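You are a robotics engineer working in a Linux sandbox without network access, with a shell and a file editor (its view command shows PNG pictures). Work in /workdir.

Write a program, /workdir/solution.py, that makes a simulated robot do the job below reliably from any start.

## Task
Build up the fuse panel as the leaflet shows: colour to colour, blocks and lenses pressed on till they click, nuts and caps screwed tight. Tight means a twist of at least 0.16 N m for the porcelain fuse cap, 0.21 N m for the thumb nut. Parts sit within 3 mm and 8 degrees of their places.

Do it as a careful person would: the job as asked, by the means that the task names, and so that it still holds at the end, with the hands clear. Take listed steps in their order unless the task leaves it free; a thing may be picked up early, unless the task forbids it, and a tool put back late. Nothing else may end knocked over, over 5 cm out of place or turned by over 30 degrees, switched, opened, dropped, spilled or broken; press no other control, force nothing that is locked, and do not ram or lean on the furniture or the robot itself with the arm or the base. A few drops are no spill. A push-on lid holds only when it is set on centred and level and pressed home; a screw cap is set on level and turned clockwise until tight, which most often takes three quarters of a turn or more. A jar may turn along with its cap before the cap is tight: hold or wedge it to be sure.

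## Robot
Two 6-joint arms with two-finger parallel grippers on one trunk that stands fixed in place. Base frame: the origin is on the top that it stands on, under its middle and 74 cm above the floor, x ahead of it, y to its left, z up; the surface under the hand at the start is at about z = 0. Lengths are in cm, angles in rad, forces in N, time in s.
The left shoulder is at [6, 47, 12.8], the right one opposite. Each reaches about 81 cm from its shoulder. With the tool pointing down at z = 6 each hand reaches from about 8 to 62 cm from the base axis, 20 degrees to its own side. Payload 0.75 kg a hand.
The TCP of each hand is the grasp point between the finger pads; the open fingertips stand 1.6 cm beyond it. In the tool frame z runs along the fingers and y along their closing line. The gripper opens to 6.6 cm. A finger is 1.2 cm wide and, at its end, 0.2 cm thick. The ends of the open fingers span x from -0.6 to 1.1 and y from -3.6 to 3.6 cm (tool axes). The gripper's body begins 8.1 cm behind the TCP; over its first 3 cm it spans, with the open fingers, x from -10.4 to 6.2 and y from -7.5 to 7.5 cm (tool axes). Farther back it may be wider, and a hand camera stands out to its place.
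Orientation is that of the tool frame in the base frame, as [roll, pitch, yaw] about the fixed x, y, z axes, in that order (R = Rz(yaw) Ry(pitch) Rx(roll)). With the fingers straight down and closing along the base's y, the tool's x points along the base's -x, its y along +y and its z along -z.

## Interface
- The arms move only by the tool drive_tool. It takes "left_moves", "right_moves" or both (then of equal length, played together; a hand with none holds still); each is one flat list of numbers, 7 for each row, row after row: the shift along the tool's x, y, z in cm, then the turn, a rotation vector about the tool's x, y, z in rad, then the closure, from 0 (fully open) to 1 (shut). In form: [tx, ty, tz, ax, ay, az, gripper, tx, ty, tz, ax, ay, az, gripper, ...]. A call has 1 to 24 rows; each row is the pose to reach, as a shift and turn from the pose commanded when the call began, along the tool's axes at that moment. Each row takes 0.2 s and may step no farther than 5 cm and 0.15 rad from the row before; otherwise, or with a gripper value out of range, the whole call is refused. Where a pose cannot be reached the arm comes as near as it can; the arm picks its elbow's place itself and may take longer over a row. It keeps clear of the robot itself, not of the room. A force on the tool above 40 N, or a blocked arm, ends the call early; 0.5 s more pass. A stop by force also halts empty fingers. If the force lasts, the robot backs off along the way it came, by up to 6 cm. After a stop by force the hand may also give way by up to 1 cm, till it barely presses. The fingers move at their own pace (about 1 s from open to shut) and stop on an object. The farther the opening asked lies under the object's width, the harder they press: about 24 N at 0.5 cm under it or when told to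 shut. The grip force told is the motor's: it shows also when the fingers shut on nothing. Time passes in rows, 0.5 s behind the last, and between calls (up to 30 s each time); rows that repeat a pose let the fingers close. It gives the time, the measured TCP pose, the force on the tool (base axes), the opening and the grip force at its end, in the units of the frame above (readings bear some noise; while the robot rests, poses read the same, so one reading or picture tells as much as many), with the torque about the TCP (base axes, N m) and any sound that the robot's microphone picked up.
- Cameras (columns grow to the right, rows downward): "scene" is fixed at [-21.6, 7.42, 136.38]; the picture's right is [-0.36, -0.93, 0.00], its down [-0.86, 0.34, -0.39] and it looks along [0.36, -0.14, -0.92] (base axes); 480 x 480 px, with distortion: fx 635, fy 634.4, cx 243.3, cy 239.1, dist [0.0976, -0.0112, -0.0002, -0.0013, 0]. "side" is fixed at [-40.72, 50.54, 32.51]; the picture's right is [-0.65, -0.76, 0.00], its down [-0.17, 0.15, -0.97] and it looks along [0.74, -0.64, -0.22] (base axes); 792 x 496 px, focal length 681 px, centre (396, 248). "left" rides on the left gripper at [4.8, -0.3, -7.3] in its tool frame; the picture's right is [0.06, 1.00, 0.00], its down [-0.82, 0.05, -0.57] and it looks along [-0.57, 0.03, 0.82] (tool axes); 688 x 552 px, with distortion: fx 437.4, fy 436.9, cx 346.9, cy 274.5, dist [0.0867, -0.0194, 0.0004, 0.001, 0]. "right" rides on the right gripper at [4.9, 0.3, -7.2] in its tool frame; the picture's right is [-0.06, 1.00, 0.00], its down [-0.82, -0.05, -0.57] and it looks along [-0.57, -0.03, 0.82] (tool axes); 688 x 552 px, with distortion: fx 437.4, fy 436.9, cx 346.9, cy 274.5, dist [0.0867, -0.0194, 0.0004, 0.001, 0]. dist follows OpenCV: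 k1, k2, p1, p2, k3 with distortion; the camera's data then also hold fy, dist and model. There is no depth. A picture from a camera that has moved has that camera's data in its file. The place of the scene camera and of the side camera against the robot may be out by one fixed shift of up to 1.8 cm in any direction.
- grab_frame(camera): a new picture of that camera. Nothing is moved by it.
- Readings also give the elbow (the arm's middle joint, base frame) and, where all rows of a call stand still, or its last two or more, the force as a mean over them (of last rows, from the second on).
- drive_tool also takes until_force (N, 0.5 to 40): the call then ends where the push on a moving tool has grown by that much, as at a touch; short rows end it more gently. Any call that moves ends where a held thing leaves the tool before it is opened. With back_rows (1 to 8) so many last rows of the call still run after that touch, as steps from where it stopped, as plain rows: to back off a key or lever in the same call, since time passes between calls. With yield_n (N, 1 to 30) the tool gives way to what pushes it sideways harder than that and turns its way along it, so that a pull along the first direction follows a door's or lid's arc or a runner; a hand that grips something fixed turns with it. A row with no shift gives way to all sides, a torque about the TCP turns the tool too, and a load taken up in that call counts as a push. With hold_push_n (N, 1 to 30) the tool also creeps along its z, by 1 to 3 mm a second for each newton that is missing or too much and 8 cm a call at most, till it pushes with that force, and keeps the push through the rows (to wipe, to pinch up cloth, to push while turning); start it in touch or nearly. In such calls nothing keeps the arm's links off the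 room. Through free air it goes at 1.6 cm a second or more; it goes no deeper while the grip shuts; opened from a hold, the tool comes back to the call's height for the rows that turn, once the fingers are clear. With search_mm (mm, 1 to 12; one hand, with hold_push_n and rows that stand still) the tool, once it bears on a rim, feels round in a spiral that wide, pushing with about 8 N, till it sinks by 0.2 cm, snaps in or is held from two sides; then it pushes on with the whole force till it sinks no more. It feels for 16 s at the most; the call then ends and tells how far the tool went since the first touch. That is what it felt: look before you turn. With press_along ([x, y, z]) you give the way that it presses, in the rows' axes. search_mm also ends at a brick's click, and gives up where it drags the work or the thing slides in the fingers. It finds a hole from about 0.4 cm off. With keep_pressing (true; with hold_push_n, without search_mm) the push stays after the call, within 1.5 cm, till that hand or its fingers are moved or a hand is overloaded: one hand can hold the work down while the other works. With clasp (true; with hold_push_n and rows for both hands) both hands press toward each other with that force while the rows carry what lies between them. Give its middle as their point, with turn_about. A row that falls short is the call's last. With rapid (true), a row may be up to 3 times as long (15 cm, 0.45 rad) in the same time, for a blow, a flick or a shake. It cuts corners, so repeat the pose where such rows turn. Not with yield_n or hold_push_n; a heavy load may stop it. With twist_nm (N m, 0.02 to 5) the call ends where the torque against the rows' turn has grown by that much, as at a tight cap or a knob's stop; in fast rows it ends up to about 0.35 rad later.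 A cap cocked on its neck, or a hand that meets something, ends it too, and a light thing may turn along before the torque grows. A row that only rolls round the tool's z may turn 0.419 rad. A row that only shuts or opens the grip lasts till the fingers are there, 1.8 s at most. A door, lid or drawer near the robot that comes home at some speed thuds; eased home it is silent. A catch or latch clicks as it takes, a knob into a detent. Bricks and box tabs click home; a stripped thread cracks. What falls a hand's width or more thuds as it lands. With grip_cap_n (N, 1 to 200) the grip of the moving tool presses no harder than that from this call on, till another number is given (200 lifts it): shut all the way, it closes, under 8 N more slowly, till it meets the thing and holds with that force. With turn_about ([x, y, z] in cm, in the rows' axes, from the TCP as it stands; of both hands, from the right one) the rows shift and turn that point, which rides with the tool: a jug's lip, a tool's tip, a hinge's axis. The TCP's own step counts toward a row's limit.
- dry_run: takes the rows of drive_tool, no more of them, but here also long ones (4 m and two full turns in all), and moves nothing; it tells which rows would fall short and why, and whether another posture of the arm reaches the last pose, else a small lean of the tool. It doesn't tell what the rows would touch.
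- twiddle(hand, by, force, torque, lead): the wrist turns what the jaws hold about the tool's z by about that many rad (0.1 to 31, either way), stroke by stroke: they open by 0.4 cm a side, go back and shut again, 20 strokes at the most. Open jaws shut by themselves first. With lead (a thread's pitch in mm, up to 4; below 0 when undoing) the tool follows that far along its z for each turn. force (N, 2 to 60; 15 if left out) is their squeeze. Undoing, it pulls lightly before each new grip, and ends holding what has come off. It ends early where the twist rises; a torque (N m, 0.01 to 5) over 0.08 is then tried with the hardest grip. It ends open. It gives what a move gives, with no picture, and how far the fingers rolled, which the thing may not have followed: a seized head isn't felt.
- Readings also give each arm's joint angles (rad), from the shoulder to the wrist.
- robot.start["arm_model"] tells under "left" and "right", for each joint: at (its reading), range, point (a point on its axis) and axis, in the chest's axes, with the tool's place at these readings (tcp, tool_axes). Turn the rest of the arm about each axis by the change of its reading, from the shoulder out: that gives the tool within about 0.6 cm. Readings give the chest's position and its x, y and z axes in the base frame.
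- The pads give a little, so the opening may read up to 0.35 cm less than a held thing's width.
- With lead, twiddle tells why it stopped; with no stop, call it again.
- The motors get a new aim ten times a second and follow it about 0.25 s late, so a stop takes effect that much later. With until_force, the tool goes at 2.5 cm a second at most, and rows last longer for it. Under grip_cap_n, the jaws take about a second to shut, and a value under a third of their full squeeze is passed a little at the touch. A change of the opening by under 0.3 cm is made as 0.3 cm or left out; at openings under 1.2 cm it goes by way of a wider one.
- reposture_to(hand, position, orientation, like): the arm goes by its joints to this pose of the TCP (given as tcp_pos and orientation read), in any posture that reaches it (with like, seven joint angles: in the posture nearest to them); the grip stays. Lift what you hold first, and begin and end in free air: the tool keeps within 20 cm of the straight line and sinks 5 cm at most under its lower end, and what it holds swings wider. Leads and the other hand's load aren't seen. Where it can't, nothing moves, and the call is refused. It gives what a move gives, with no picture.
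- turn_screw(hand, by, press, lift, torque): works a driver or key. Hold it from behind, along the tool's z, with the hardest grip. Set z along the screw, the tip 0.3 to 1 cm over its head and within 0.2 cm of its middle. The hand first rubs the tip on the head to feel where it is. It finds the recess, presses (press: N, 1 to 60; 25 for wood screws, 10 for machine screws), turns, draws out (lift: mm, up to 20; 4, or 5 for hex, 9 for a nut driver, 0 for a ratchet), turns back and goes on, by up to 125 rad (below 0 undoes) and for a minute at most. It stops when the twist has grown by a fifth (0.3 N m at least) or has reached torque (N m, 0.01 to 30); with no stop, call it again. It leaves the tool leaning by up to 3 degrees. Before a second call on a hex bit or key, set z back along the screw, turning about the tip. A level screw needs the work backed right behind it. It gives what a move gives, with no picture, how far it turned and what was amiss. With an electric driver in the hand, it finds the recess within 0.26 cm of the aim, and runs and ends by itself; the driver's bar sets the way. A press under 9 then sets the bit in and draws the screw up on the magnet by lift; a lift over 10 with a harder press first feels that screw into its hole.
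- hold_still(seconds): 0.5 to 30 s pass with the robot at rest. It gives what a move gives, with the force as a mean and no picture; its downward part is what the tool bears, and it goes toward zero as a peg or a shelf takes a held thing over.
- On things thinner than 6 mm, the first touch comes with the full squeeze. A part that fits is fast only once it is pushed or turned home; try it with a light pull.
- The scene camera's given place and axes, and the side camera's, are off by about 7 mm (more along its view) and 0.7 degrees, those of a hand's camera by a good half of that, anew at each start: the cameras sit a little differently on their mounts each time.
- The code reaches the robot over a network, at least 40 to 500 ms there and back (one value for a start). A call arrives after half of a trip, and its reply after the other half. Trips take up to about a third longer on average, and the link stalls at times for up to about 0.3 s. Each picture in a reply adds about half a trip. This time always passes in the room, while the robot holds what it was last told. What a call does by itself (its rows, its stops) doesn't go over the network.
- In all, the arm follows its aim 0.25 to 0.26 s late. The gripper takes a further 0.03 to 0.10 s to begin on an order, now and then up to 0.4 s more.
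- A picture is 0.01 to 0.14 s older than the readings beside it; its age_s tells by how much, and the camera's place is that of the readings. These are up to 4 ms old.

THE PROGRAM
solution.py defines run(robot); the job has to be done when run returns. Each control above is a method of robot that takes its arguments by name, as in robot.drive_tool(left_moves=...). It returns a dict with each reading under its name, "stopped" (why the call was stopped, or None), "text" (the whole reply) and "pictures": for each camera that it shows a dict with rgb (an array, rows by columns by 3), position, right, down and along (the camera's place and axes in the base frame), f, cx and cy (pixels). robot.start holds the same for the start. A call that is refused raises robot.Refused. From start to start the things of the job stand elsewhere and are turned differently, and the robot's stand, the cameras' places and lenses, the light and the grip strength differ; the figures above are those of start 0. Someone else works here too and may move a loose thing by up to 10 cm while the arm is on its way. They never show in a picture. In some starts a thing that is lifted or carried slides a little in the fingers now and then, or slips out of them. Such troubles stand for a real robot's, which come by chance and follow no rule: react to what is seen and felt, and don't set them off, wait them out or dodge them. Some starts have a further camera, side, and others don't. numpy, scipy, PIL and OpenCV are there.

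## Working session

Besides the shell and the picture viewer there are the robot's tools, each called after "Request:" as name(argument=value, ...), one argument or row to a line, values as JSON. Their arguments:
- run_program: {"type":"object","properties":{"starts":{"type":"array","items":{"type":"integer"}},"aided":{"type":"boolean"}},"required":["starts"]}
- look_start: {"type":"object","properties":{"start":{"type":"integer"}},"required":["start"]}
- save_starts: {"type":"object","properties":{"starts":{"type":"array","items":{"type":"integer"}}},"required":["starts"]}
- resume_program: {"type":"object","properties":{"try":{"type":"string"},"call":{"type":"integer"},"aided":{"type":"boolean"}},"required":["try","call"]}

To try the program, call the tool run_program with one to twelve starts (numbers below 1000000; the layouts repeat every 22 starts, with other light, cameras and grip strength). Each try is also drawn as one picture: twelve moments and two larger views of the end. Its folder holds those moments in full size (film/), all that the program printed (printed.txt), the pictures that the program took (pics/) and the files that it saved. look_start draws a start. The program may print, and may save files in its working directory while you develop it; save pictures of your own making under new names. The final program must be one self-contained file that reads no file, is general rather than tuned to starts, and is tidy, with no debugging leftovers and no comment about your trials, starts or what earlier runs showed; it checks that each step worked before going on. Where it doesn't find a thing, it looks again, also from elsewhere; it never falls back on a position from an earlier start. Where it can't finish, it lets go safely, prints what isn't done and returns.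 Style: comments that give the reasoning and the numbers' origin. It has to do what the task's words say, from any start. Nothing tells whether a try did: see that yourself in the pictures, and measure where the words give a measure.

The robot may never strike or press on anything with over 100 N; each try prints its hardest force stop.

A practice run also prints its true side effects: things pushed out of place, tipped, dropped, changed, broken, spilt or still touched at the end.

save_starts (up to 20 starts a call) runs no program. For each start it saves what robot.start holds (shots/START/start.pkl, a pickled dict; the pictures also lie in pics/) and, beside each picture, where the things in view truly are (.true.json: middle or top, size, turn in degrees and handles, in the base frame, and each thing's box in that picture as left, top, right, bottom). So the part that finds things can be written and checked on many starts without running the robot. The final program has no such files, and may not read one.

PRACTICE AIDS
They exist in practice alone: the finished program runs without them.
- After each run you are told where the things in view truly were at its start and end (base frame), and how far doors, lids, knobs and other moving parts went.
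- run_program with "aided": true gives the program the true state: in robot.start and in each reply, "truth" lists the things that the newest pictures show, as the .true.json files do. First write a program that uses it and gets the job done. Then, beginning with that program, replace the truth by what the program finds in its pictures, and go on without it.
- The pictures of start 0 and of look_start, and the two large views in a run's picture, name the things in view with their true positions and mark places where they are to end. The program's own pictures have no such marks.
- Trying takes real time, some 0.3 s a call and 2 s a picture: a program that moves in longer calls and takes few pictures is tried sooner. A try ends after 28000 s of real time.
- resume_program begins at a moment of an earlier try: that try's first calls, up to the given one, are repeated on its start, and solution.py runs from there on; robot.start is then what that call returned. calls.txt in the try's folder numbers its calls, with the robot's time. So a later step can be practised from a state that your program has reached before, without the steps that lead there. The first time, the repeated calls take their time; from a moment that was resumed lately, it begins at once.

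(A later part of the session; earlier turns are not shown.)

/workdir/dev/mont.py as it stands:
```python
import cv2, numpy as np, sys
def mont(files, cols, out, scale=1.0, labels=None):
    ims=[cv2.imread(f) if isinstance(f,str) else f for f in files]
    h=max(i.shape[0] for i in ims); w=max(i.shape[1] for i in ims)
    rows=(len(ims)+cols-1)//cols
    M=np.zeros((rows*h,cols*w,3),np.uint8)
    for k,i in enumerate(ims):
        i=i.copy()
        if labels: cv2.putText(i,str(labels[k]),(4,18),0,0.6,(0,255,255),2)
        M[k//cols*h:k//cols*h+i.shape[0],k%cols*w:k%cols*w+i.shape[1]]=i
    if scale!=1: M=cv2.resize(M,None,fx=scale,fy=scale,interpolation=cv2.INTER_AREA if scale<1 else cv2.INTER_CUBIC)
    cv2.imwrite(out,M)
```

```bash
cd /workdir; ls -R runs/003_start0; cat runs/003_start0/calls.txt; cut -c1-700 runs/003_start0/printed.txt | head -120
```

```text
runs/003_start0:
calls.txt
film
film.png
pics
printed.txt
solution.py

runs/003_start0/film:
00_0s.png
01_0s.png
02_6s.png
03_6s.png
04_11s.png
05_11s.png
06_16s.png
07_16s.png
08_17s.png
09_17s.png
10_18s.png
11_18s.png

runs/003_start0/pics:
000_left.json
000_left.png
000_right.json
000_right.png
000_scene.json
000_scene.png
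000_side.json
000_side.png
003_right.json
003_right.png
006_right.json
006_right.png
008_right.json
008_right.png
010_right.json
010_right.png
013_right.json
013_right.png
015_right.json
015_right.png
018_right.json
018_right.png
019_scene.json
019_scene.png
020_side.json
020_side.png
1 2.1 s drive_tool
2 3.9 s drive_tool
3 4.1 s grab_frame
4 6.0 s drive_tool
5 6.2 s grab_frame
6 8.1 s drive_tool
7 8.3 s grab_frame
8 9.6 s drive_tool
9 9.7 s grab_frame
10 11.4 s drive_tool
11 11.6 s grab_frame
12 13.9 s drive_tool
13 14.1 s grab_frame
14 16.5 s drive_tool
15 16.7 s grab_frame
16 17.0 s grab_frame
17 17.3 s grab_frame
18 17.6 s dry_run
['Refused', 'start']
-> [30, 20, 25] [3.142 0.    3.142] dt 2.1178135871887207 []
clock: 2.1
left_tcp_pos: [30.29, 19.86, 24.94]
left_orientation: [-3.137, -0.002, -3.137]
left_force: [2.8, -4.0, 2.1]
left_torque: [0.09, 0.01, 0.07]
left_width: 6.61
left_finger_force: 0.0
left_joint angles: [0.838, 0.017, 0.0, 1.48, 0.007, 1.642, 0.841]
left_elbow: [10.3, 42.2, 42.7]
right_tcp_pos: [33.3, -37.48, 32.49]
right_orientation: [-3.134, -0.019, 3.14]
right_force: [-2.8, -1.7, -2.4]
right_torque: [0.04, -0.07, -0.03]
right_width: 6.61
right_finger_force: 0.1
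right_joint angles: [0.337, -0.173, 0.0, 1.435, 0.0, 1.899, 0.337]
right_elbow: [6.7, -46.8, 43.4]
left joints allow a turn about the tool's z of: [3.84, -2.094]
chest position: [0.0, 0.02, 12.79]
chest axes: [[1.0, 0.0, 0.0], [0.0, 1.0, 0.0], [0.0, 0.0, 1.0]]
{'stopped': None, 'clock': 2.1, 'left_tcp_pos': [30.29, 19.86, 24.94], 'left_orientation': [-3.137, -0.002, -3.137], 'left_force': [2.8, -4.0, 2.1], 'left_torque': [0.09, 0.01, 0.07], 'left_width': 6.61, 'left_finger_force': 0.0, 'left_joint angles': [0.838, 0.017, 0.0, 1.48, 0.007, 1.642, 0.841], 'left_elbow': [10.3, 42.2, 42.7], 'right_tcp_pos': [33.3, -37.48, 32.49], 'right_orientation': [-3.134, -0.019, 3.14], 'right_force': [-2.8, -1.7, -2.4], 'right_torque': [0.04, -0.07, -0.03], 'right_width': 6.61, 'right_finger_force': 0.1, 'right_joint angles': [0.337, -0.173, 0.0, 1.435, 0.0, 1.899, 0.337], 'right_elbow': [6.7, -46.8, 43.4], "left joints allow a turn about the tool's z of": [3.84,
-> [38, -25, 28] [3.142 0.3   3.142] dt 1.7535817623138428 []
clock: 3.9
left_tcp_pos: [30.24, 19.91, 24.91]
left_orientation: [-3.137, -0.003, -3.138]
left_force: [3.9, -4.9, 1.7]
left_torque: [0.08, 0.01, 0.06]
left_width: 6.61
left_finger_force: 0.1
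left_joint angles: [0.836, 0.016, 0.0, 1.484, 0.007, 1.642, 0.841]
left_elbow: [10.3, 42.2, 42.7]
right_tcp_pos: [37.85, -25.13, 28.39]
right_orientation: [3.141, 0.299, -3.137]
right_force: [0.5, 0.0, 1.7]
right_torque: [-0.05, 0.09, 0.03]
right_width: 6.61
right_finger_force: 0.0
right_joint angles: [0.7, -0.058, 0.0, 1.482, -0.19, 1.487, 0.688]
right_elbow: [9.21, -44.28, 43.11]
right joints allow a turn about the tool's z of: [2.269, -3.665]
chest position: [0.0, 0.02, 12.79]
chest axes: [[1.0, 0.0, 0.0], [0.0, 1.0, 0.0], [0.0, 0.0, 1.0]]
{'stopped': None, 'clock': 3.9, 'left_tcp_pos': [30.24, 19.91, 24.91], 'left_orientation': [-3.137, -0.003, -3.138], 'left_force': [3.9, -4.9, 1.7], 'left_torque': [0.08, 0.01, 0.06], 'left_width': 6.61, 'left_finger_force': 0.1, 'left_joint angles': [0.836, 0.016, 0.0, 1.484, 0.007, 1.642, 0.841], 'left_elbow': [10.3, 42.2, 42.7], 'right_tcp_pos': [37.85, -25.13, 28.39], 'right_orientation': [3.141, 0.299, -3.137], 'right_force': [0.5, 0.0, 1.7], 'right_torque': [-0.05, 0.09, 0.03], 'right_width': 6.61, 'right_finger_force': 0.0, 'right_joint angles': [0.7, -0.058, 0.0, 1.482, -0.19, 1.487, 0.688], 'right_elbow': [9.21, -44.28, 43.11], "right joints allow a turn about the tool's z of": [2.2
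pic 1.2189080715179443 taken ['stopped', 'text', 'taken', 'truth', 'pictures']
-> [50, -25, 24] [3.142 0.4   3.142] dt 1.9168555736541748 []
clock: 6.0
left_tcp_pos: [30.24, 19.93, 24.89]
left_orientation: [-3.137, -0.003, -3.138]
left_force: [2.8, -3.3, 2.3]
left_torque: [0.04, -0.01, 0.08]
left_width: 6.61
left_finger_force: 0.0
left_joint angles: [0.836, 0.014, 0.0, 1.485, 0.007, 1.642, 0.84]
left_elbow: [10.29, 42.31, 42.7]
right_tcp_pos: [49.46, -25.11, 23.77]
right_orientation: [-3.135, 0.386, -3.136]
right_force: [-5.1, -1.7, -2.4]
right_torque: [-0.01, 0.09, -0.06]
right_width: 6.61
right_finger_force: 0.1
right_joint angles: [0.55, 0.215, 0.0, 1.309, -0.209, 1.293, 0.569]
right_elbow: [16.42, -40.61, 40.89]
right joints allow a turn about the tool's z of: [2.443, -3.491]
chest position: [0.0, 0.02, 12.79]
chest axes: [[1.0, 0.0, 0.0], [0.0, 1.0, 0.0], [0.0, 0.0, 1.0]]
{'stopped': None, 'clock': 6.0, 'left_tcp_pos': [30.24, 19.93, 24.89], 'left_orientation': [-3.137, -0.003, -3.138], 'left_force': [2.8, -3.3, 2.3], 'left_torque': [0.04, -0.01, 0.08], 'left_width': 6.61, 'left_finger_force': 0.0, 'left_joint angles': [0.836, 0.014, 0.0, 1.485, 0.007, 1.642, 0.84], 'left_elbow': [10.29, 42.31, 42.7], 'right_tcp_pos': [49.46, -25.11, 23.77], 'right_orientation': [-3.135, 0.386, -3.136], 'right_force': [-5.1, -1.7, -2.4], 'right_torque': [-0.01, 0.09, -0.06], 'right_width': 6.61, 'right_finger_force': 0.1, 'right_joint angles': [0.55, 0.215, 0.0, 1.309, -0.209, 1.293, 0.569], 'right_elbow': [16.42, -40.61, 40.89], "right joints allow a turn about the tool's z 
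pic 1.1786081790924072 taken ['stopped', 'text', 'taken', 'truth', 'pictures']
-> [50, -12, 24] [3.142 0.4   3.142] dt 1.9017584323883057 []
clock: 8.1
left_tcp_pos: [30.23, 19.95, 24.89]
left_orientation: [-3.137, -0.003, -3.138]
left_force: [3.1, -3.9, 1.4]
left_torque: [0.1, 0.01, 0.05]
left_width: 6.61
left_finger_force: 0.1
left_joint angles: [0.836, 0.014, 0.0, 1.485, 0.007, 1.642, 0.84]
left_elbow: [10.29, 42.31, 42.7]
right_tcp_pos: [50.0, -12.04, 23.55]
right_orientation: [-3.129, 0.393, -3.131]
right_force: [-6.5, -7.4, -3.9]
right_torque: [0.06, -0.02, 0.06]
right_width: 6.61
right_finger_force: 0.0
right_joint angles: [0.768, 0.583, 0.0, 0.738, -0.276, 1.538, 0.73]
right_elbow: [21.38, -32.1, 34.6]
right joints allow a turn about the tool's z of: [2.269, -3.665]
chest position: [0.0, 0.02, 12.79]
chest axes: [[1.0, 0.0, 0.0], [0.0, 1.0, 0.0], [0.0, 0.0, 1.0]]
{'stopped': None, 'clock': 8.1, 'left_tcp_pos': [30.23, 19.95, 24.89], 'left_orientation': [-3.137, -0.003, -3.138], 'left_force': [3.1, -3.9, 1.4], 'left_torque': [0.1, 0.01, 0.05], 'left_width': 6.61, 'left_finger_force': 0.1, 'left_joint angles': [0.836, 0.014, 0.0, 1.485, 0.007, 1.642, 0.84], 'left_elbow': [10.29, 42.31, 42.7], 'right_tcp_pos': [50.0, -12.04, 23.55], 'right_orientation': [-3.129, 0.393, -3.131], 'right_force': [-6.5, -7.4, -3.9], 'right_torque': [0.06, -0.02, 0.06], 'right_width': 6.61, 'right_finger_force': 0.0, 'right_joint angles': [0.768, 0.583, 0.0, 0.738, -0.276, 1.538, 0.73], 'right_elbow': [21.38, -32.1, 34.6], "right joints allow a turn about the tool's z of": [
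pic 0.9023826122283936 taken ['stopped', 'text', 'taken', 'truth', 'pictures']
-> [50, -3, 24] [3.142 0.4   3.142] dt 1.2364153861999512 []
clock: 9.6
left_tcp_pos: [30.23, 19.96, 24.89]
left_orientation: [-3.137, -0.003, -3.138]
left_force: [2.5, -3.2, 0.8]
left_torque: [0.07, -0.01, 0.06]
left_width: 6.61
left_finger_force: 0.0
left_joint angles: [0.836, 0.014, 0.0, 1.485, 0.007, 1.642, 0.84]
left_elbow: [10.29, 42.31, 42.7]
right_tcp_pos: [50.0, -8.67, 23.18]
right_orientation: [-3.119, 0.384, -3.128]
right_force: [-2.0, -1.5, -0.8]
right_torque: [-0.1, 0.13, 0.08]
right_width: 6.61
right_finger_force: 0.0
right_joint angles: [0.813, 0.836, 0.0, 0.278, -0.293, 1.763, 0.71]
right_elbow: [23.99, -27.9, 28.49]
right hand out of reach, approached as far as the arm can: row 2 (row 2: the arm is stretched; short by 1.1 cm and 0.0 rad)
right joints allow a turn about the tool's z of: [2.269, -3.665]
chest position: [0.0, 0.02, 12.79]
chest axes: [[1.0, 0.0, 0.0], [0.0, 1.0, 0.0], [0.0, 0.0, 1.0]]
{'stopped': None, 'clock': 9.6, 'left_tcp_pos': [30.23, 19.96, 24.89], 'left_orientation': [-3.137, -0.003, -3.138], 'left_force': [2.5, -3.2, 0.8], 'left_torque': [0.07, -0.01, 0.06], 'left_width': 6.61, 'left_finger_force': 0.0, 'left_joint angles': [0.836, 0.014, 0.0, 1.485, 0.007, 1.642, 0.84], 'left_elbow': [10.29, 42.31, 42.7], 'right_tcp_pos': [50.0, -8.67, 23.18], 'right_orientation': [-3.119, 0.384, -3.128], 'right_force': [-2.0, -1.5, -0.8], 'right_torque': [-0.1, 0.13, 0.08], 'right_width': 6.61, 'right_finger_force': 0.0, 'right_joint angles': [0.813, 0.836, 0.0, 0.278, -0.293, 1.763, 0.71], 'right_elbow': [23.99, -27.9, 28.49], 'right hand out of reach, approached as far as the 
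pic 0.9827799797058105 taken ['stopped', 'text', 'taken', 'truth', 'pictures']
-> [48, -3, 14] [3.142 0.4   3.142] dt 1.776125192642212 []
clock: 11.4
left_tcp_pos: [30.23, 19.97, 24.89]
left_orientation: [-3.137, -0.003, -3.138]
```

View /workdir/runs/003_start0/film.png

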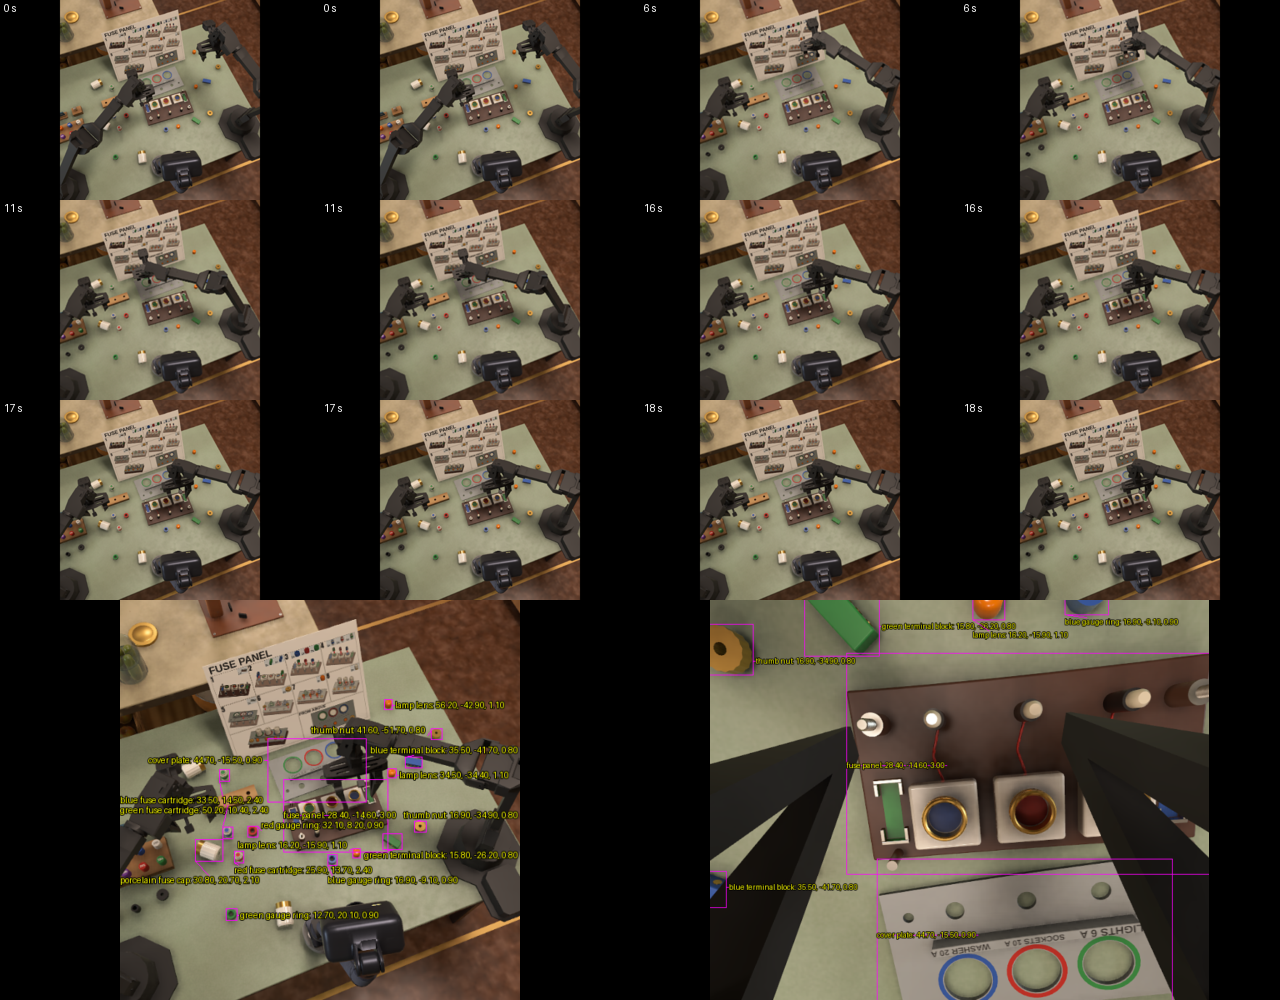

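```bash
cd /workdir/dev; python3 -c "
from mont import *
mont([cv2.rotate(cv2.imread(f'../runs/003_start0/pics/{i:03d}_right.png'),cv2.ROTATE_180) for i in (6,8,13,15)],2,'../v/m1.png',scale=1.45)
"
```

```text
(no output)
```

View /workdir/v/m1.png

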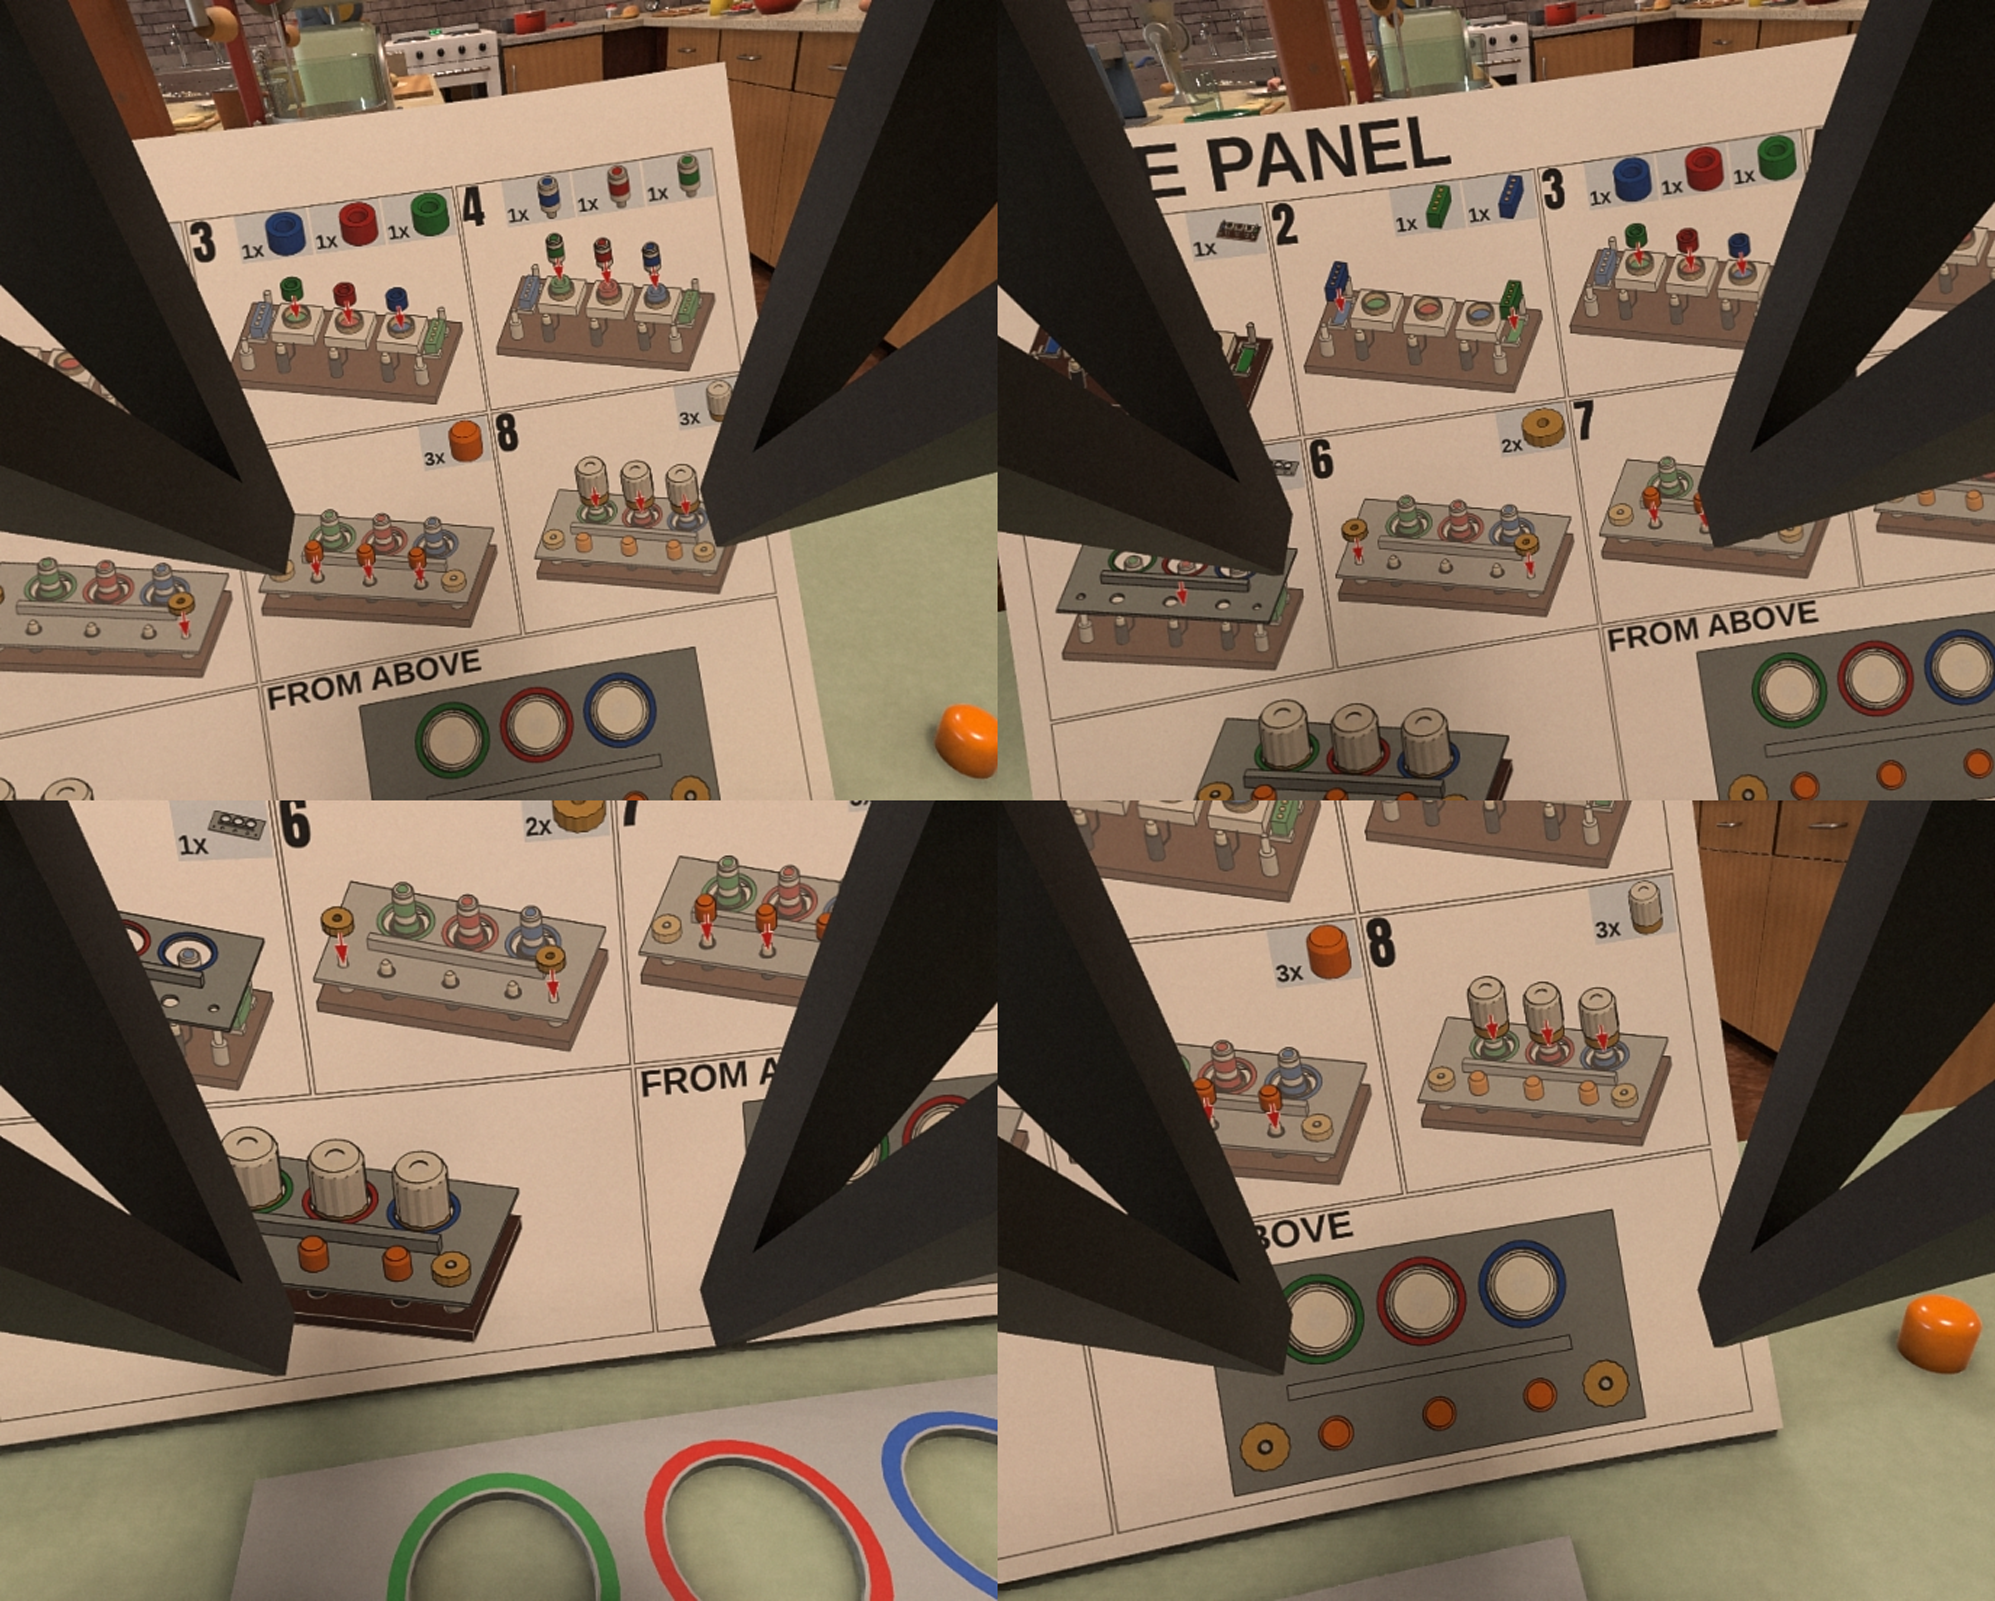

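```bash
cd /workdir/dev; python3 -c "
from mont import *
mont([cv2.rotate(cv2.imread(f'../runs/003_start0/pics/{i:03d}_right.png'),cv2.ROTATE_180) for i in (18,)],1,'../v/m1.png',scale=2.2)
mont([cv2.imread(f'../shots/{i}/pics/000_side.png')[220:420,280:660] for i in (0,3,5,6,8,11,13,14)],2,'../v/m2.png',scale=2.4)
"; grep -h -A0 '"blue fuse cartridge"' ../shots/33/pics/*.true.json | python3 -c "
import sys,json,glob
for i in range(22,40):
  for f in glob.glob(f'../shots/{i}/pics/*.true.json'):
    for t in json.load(open(f))['things']:
      if t['tilt'] and 'cap' not in t['name'] and 'block' not in t['name']: print(i,t)
"; grep -v "^{" ../runs/003_start0/printed.txt | tail -120 | grep -E "^->|right_tcp|right_ori|reach|short"
```

```text
33 {'name': 'blue fuse cartridge', 'centre': [43.1, 23.7, 1.0], 'size': [2.1, 2.1, 4.8], 'yaw': 5.0, 'tilt': 90, 'foot_top_z': [-0.2, 2.3], 'box': [413, 243, 424, 250]}
33 {'name': 'blue fuse cartridge', 'centre': [43.1, 23.7, 1.0], 'size': [2.1, 2.1, 4.8], 'yaw': 5.0, 'tilt': 90, 'foot_top_z': [-0.2, 2.3], 'box': [87, 290, 108, 307]}
33 {'name': 'blue fuse cartridge', 'centre': [43.1, 23.7, 1.0], 'size': [2.1, 2.1, 4.8], 'yaw': 5.0, 'tilt': 90, 'foot_top_z': [-0.2, 2.3]}
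33 {'name': 'blue fuse cartridge', 'centre': [43.1, 23.7, 1.0], 'size': [2.1, 2.1, 4.8], 'yaw': 5.0, 'tilt': 90, 'foot_top_z': [-0.2, 2.3]}
-> [50, -12, 24] [3.142 0.4   3.142] dt 1.9017584323883057 []
right_tcp_pos: [50.0, -12.04, 23.55]
right_orientation: [-3.129, 0.393, -3.131]
-> [50, -3, 24] [3.142 0.4   3.142] dt 1.2364153861999512 []
right_tcp_pos: [50.0, -8.67, 23.18]
right_orientation: [-3.119, 0.384, -3.128]
right hand out of reach, approached as far as the arm can: row 2 (row 2: the arm is stretched; short by 1.1 cm and 0.0 rad)
-> [48, -3, 14] [3.142 0.4   3.142] dt 1.776125192642212 []
right_tcp_pos: [48.02, -8.86, 12.97]
right_orientation: [-3.121, 0.388, -3.133]
-> [48, -22, 14] [3.142 0.4   3.142] dt 2.228483200073242 []
right_tcp_pos: [48.28, -27.54, 13.15]
right_orientation: [-3.133, 0.389, -3.14]
-> [26, -14, 18] [ 3.142 -0.4    3.142] dt 2.4201667308807373 []
right_tcp_pos: [26.11, -19.94, 17.34]
right_orientation: [-3.119, -0.398, 3.138]
```

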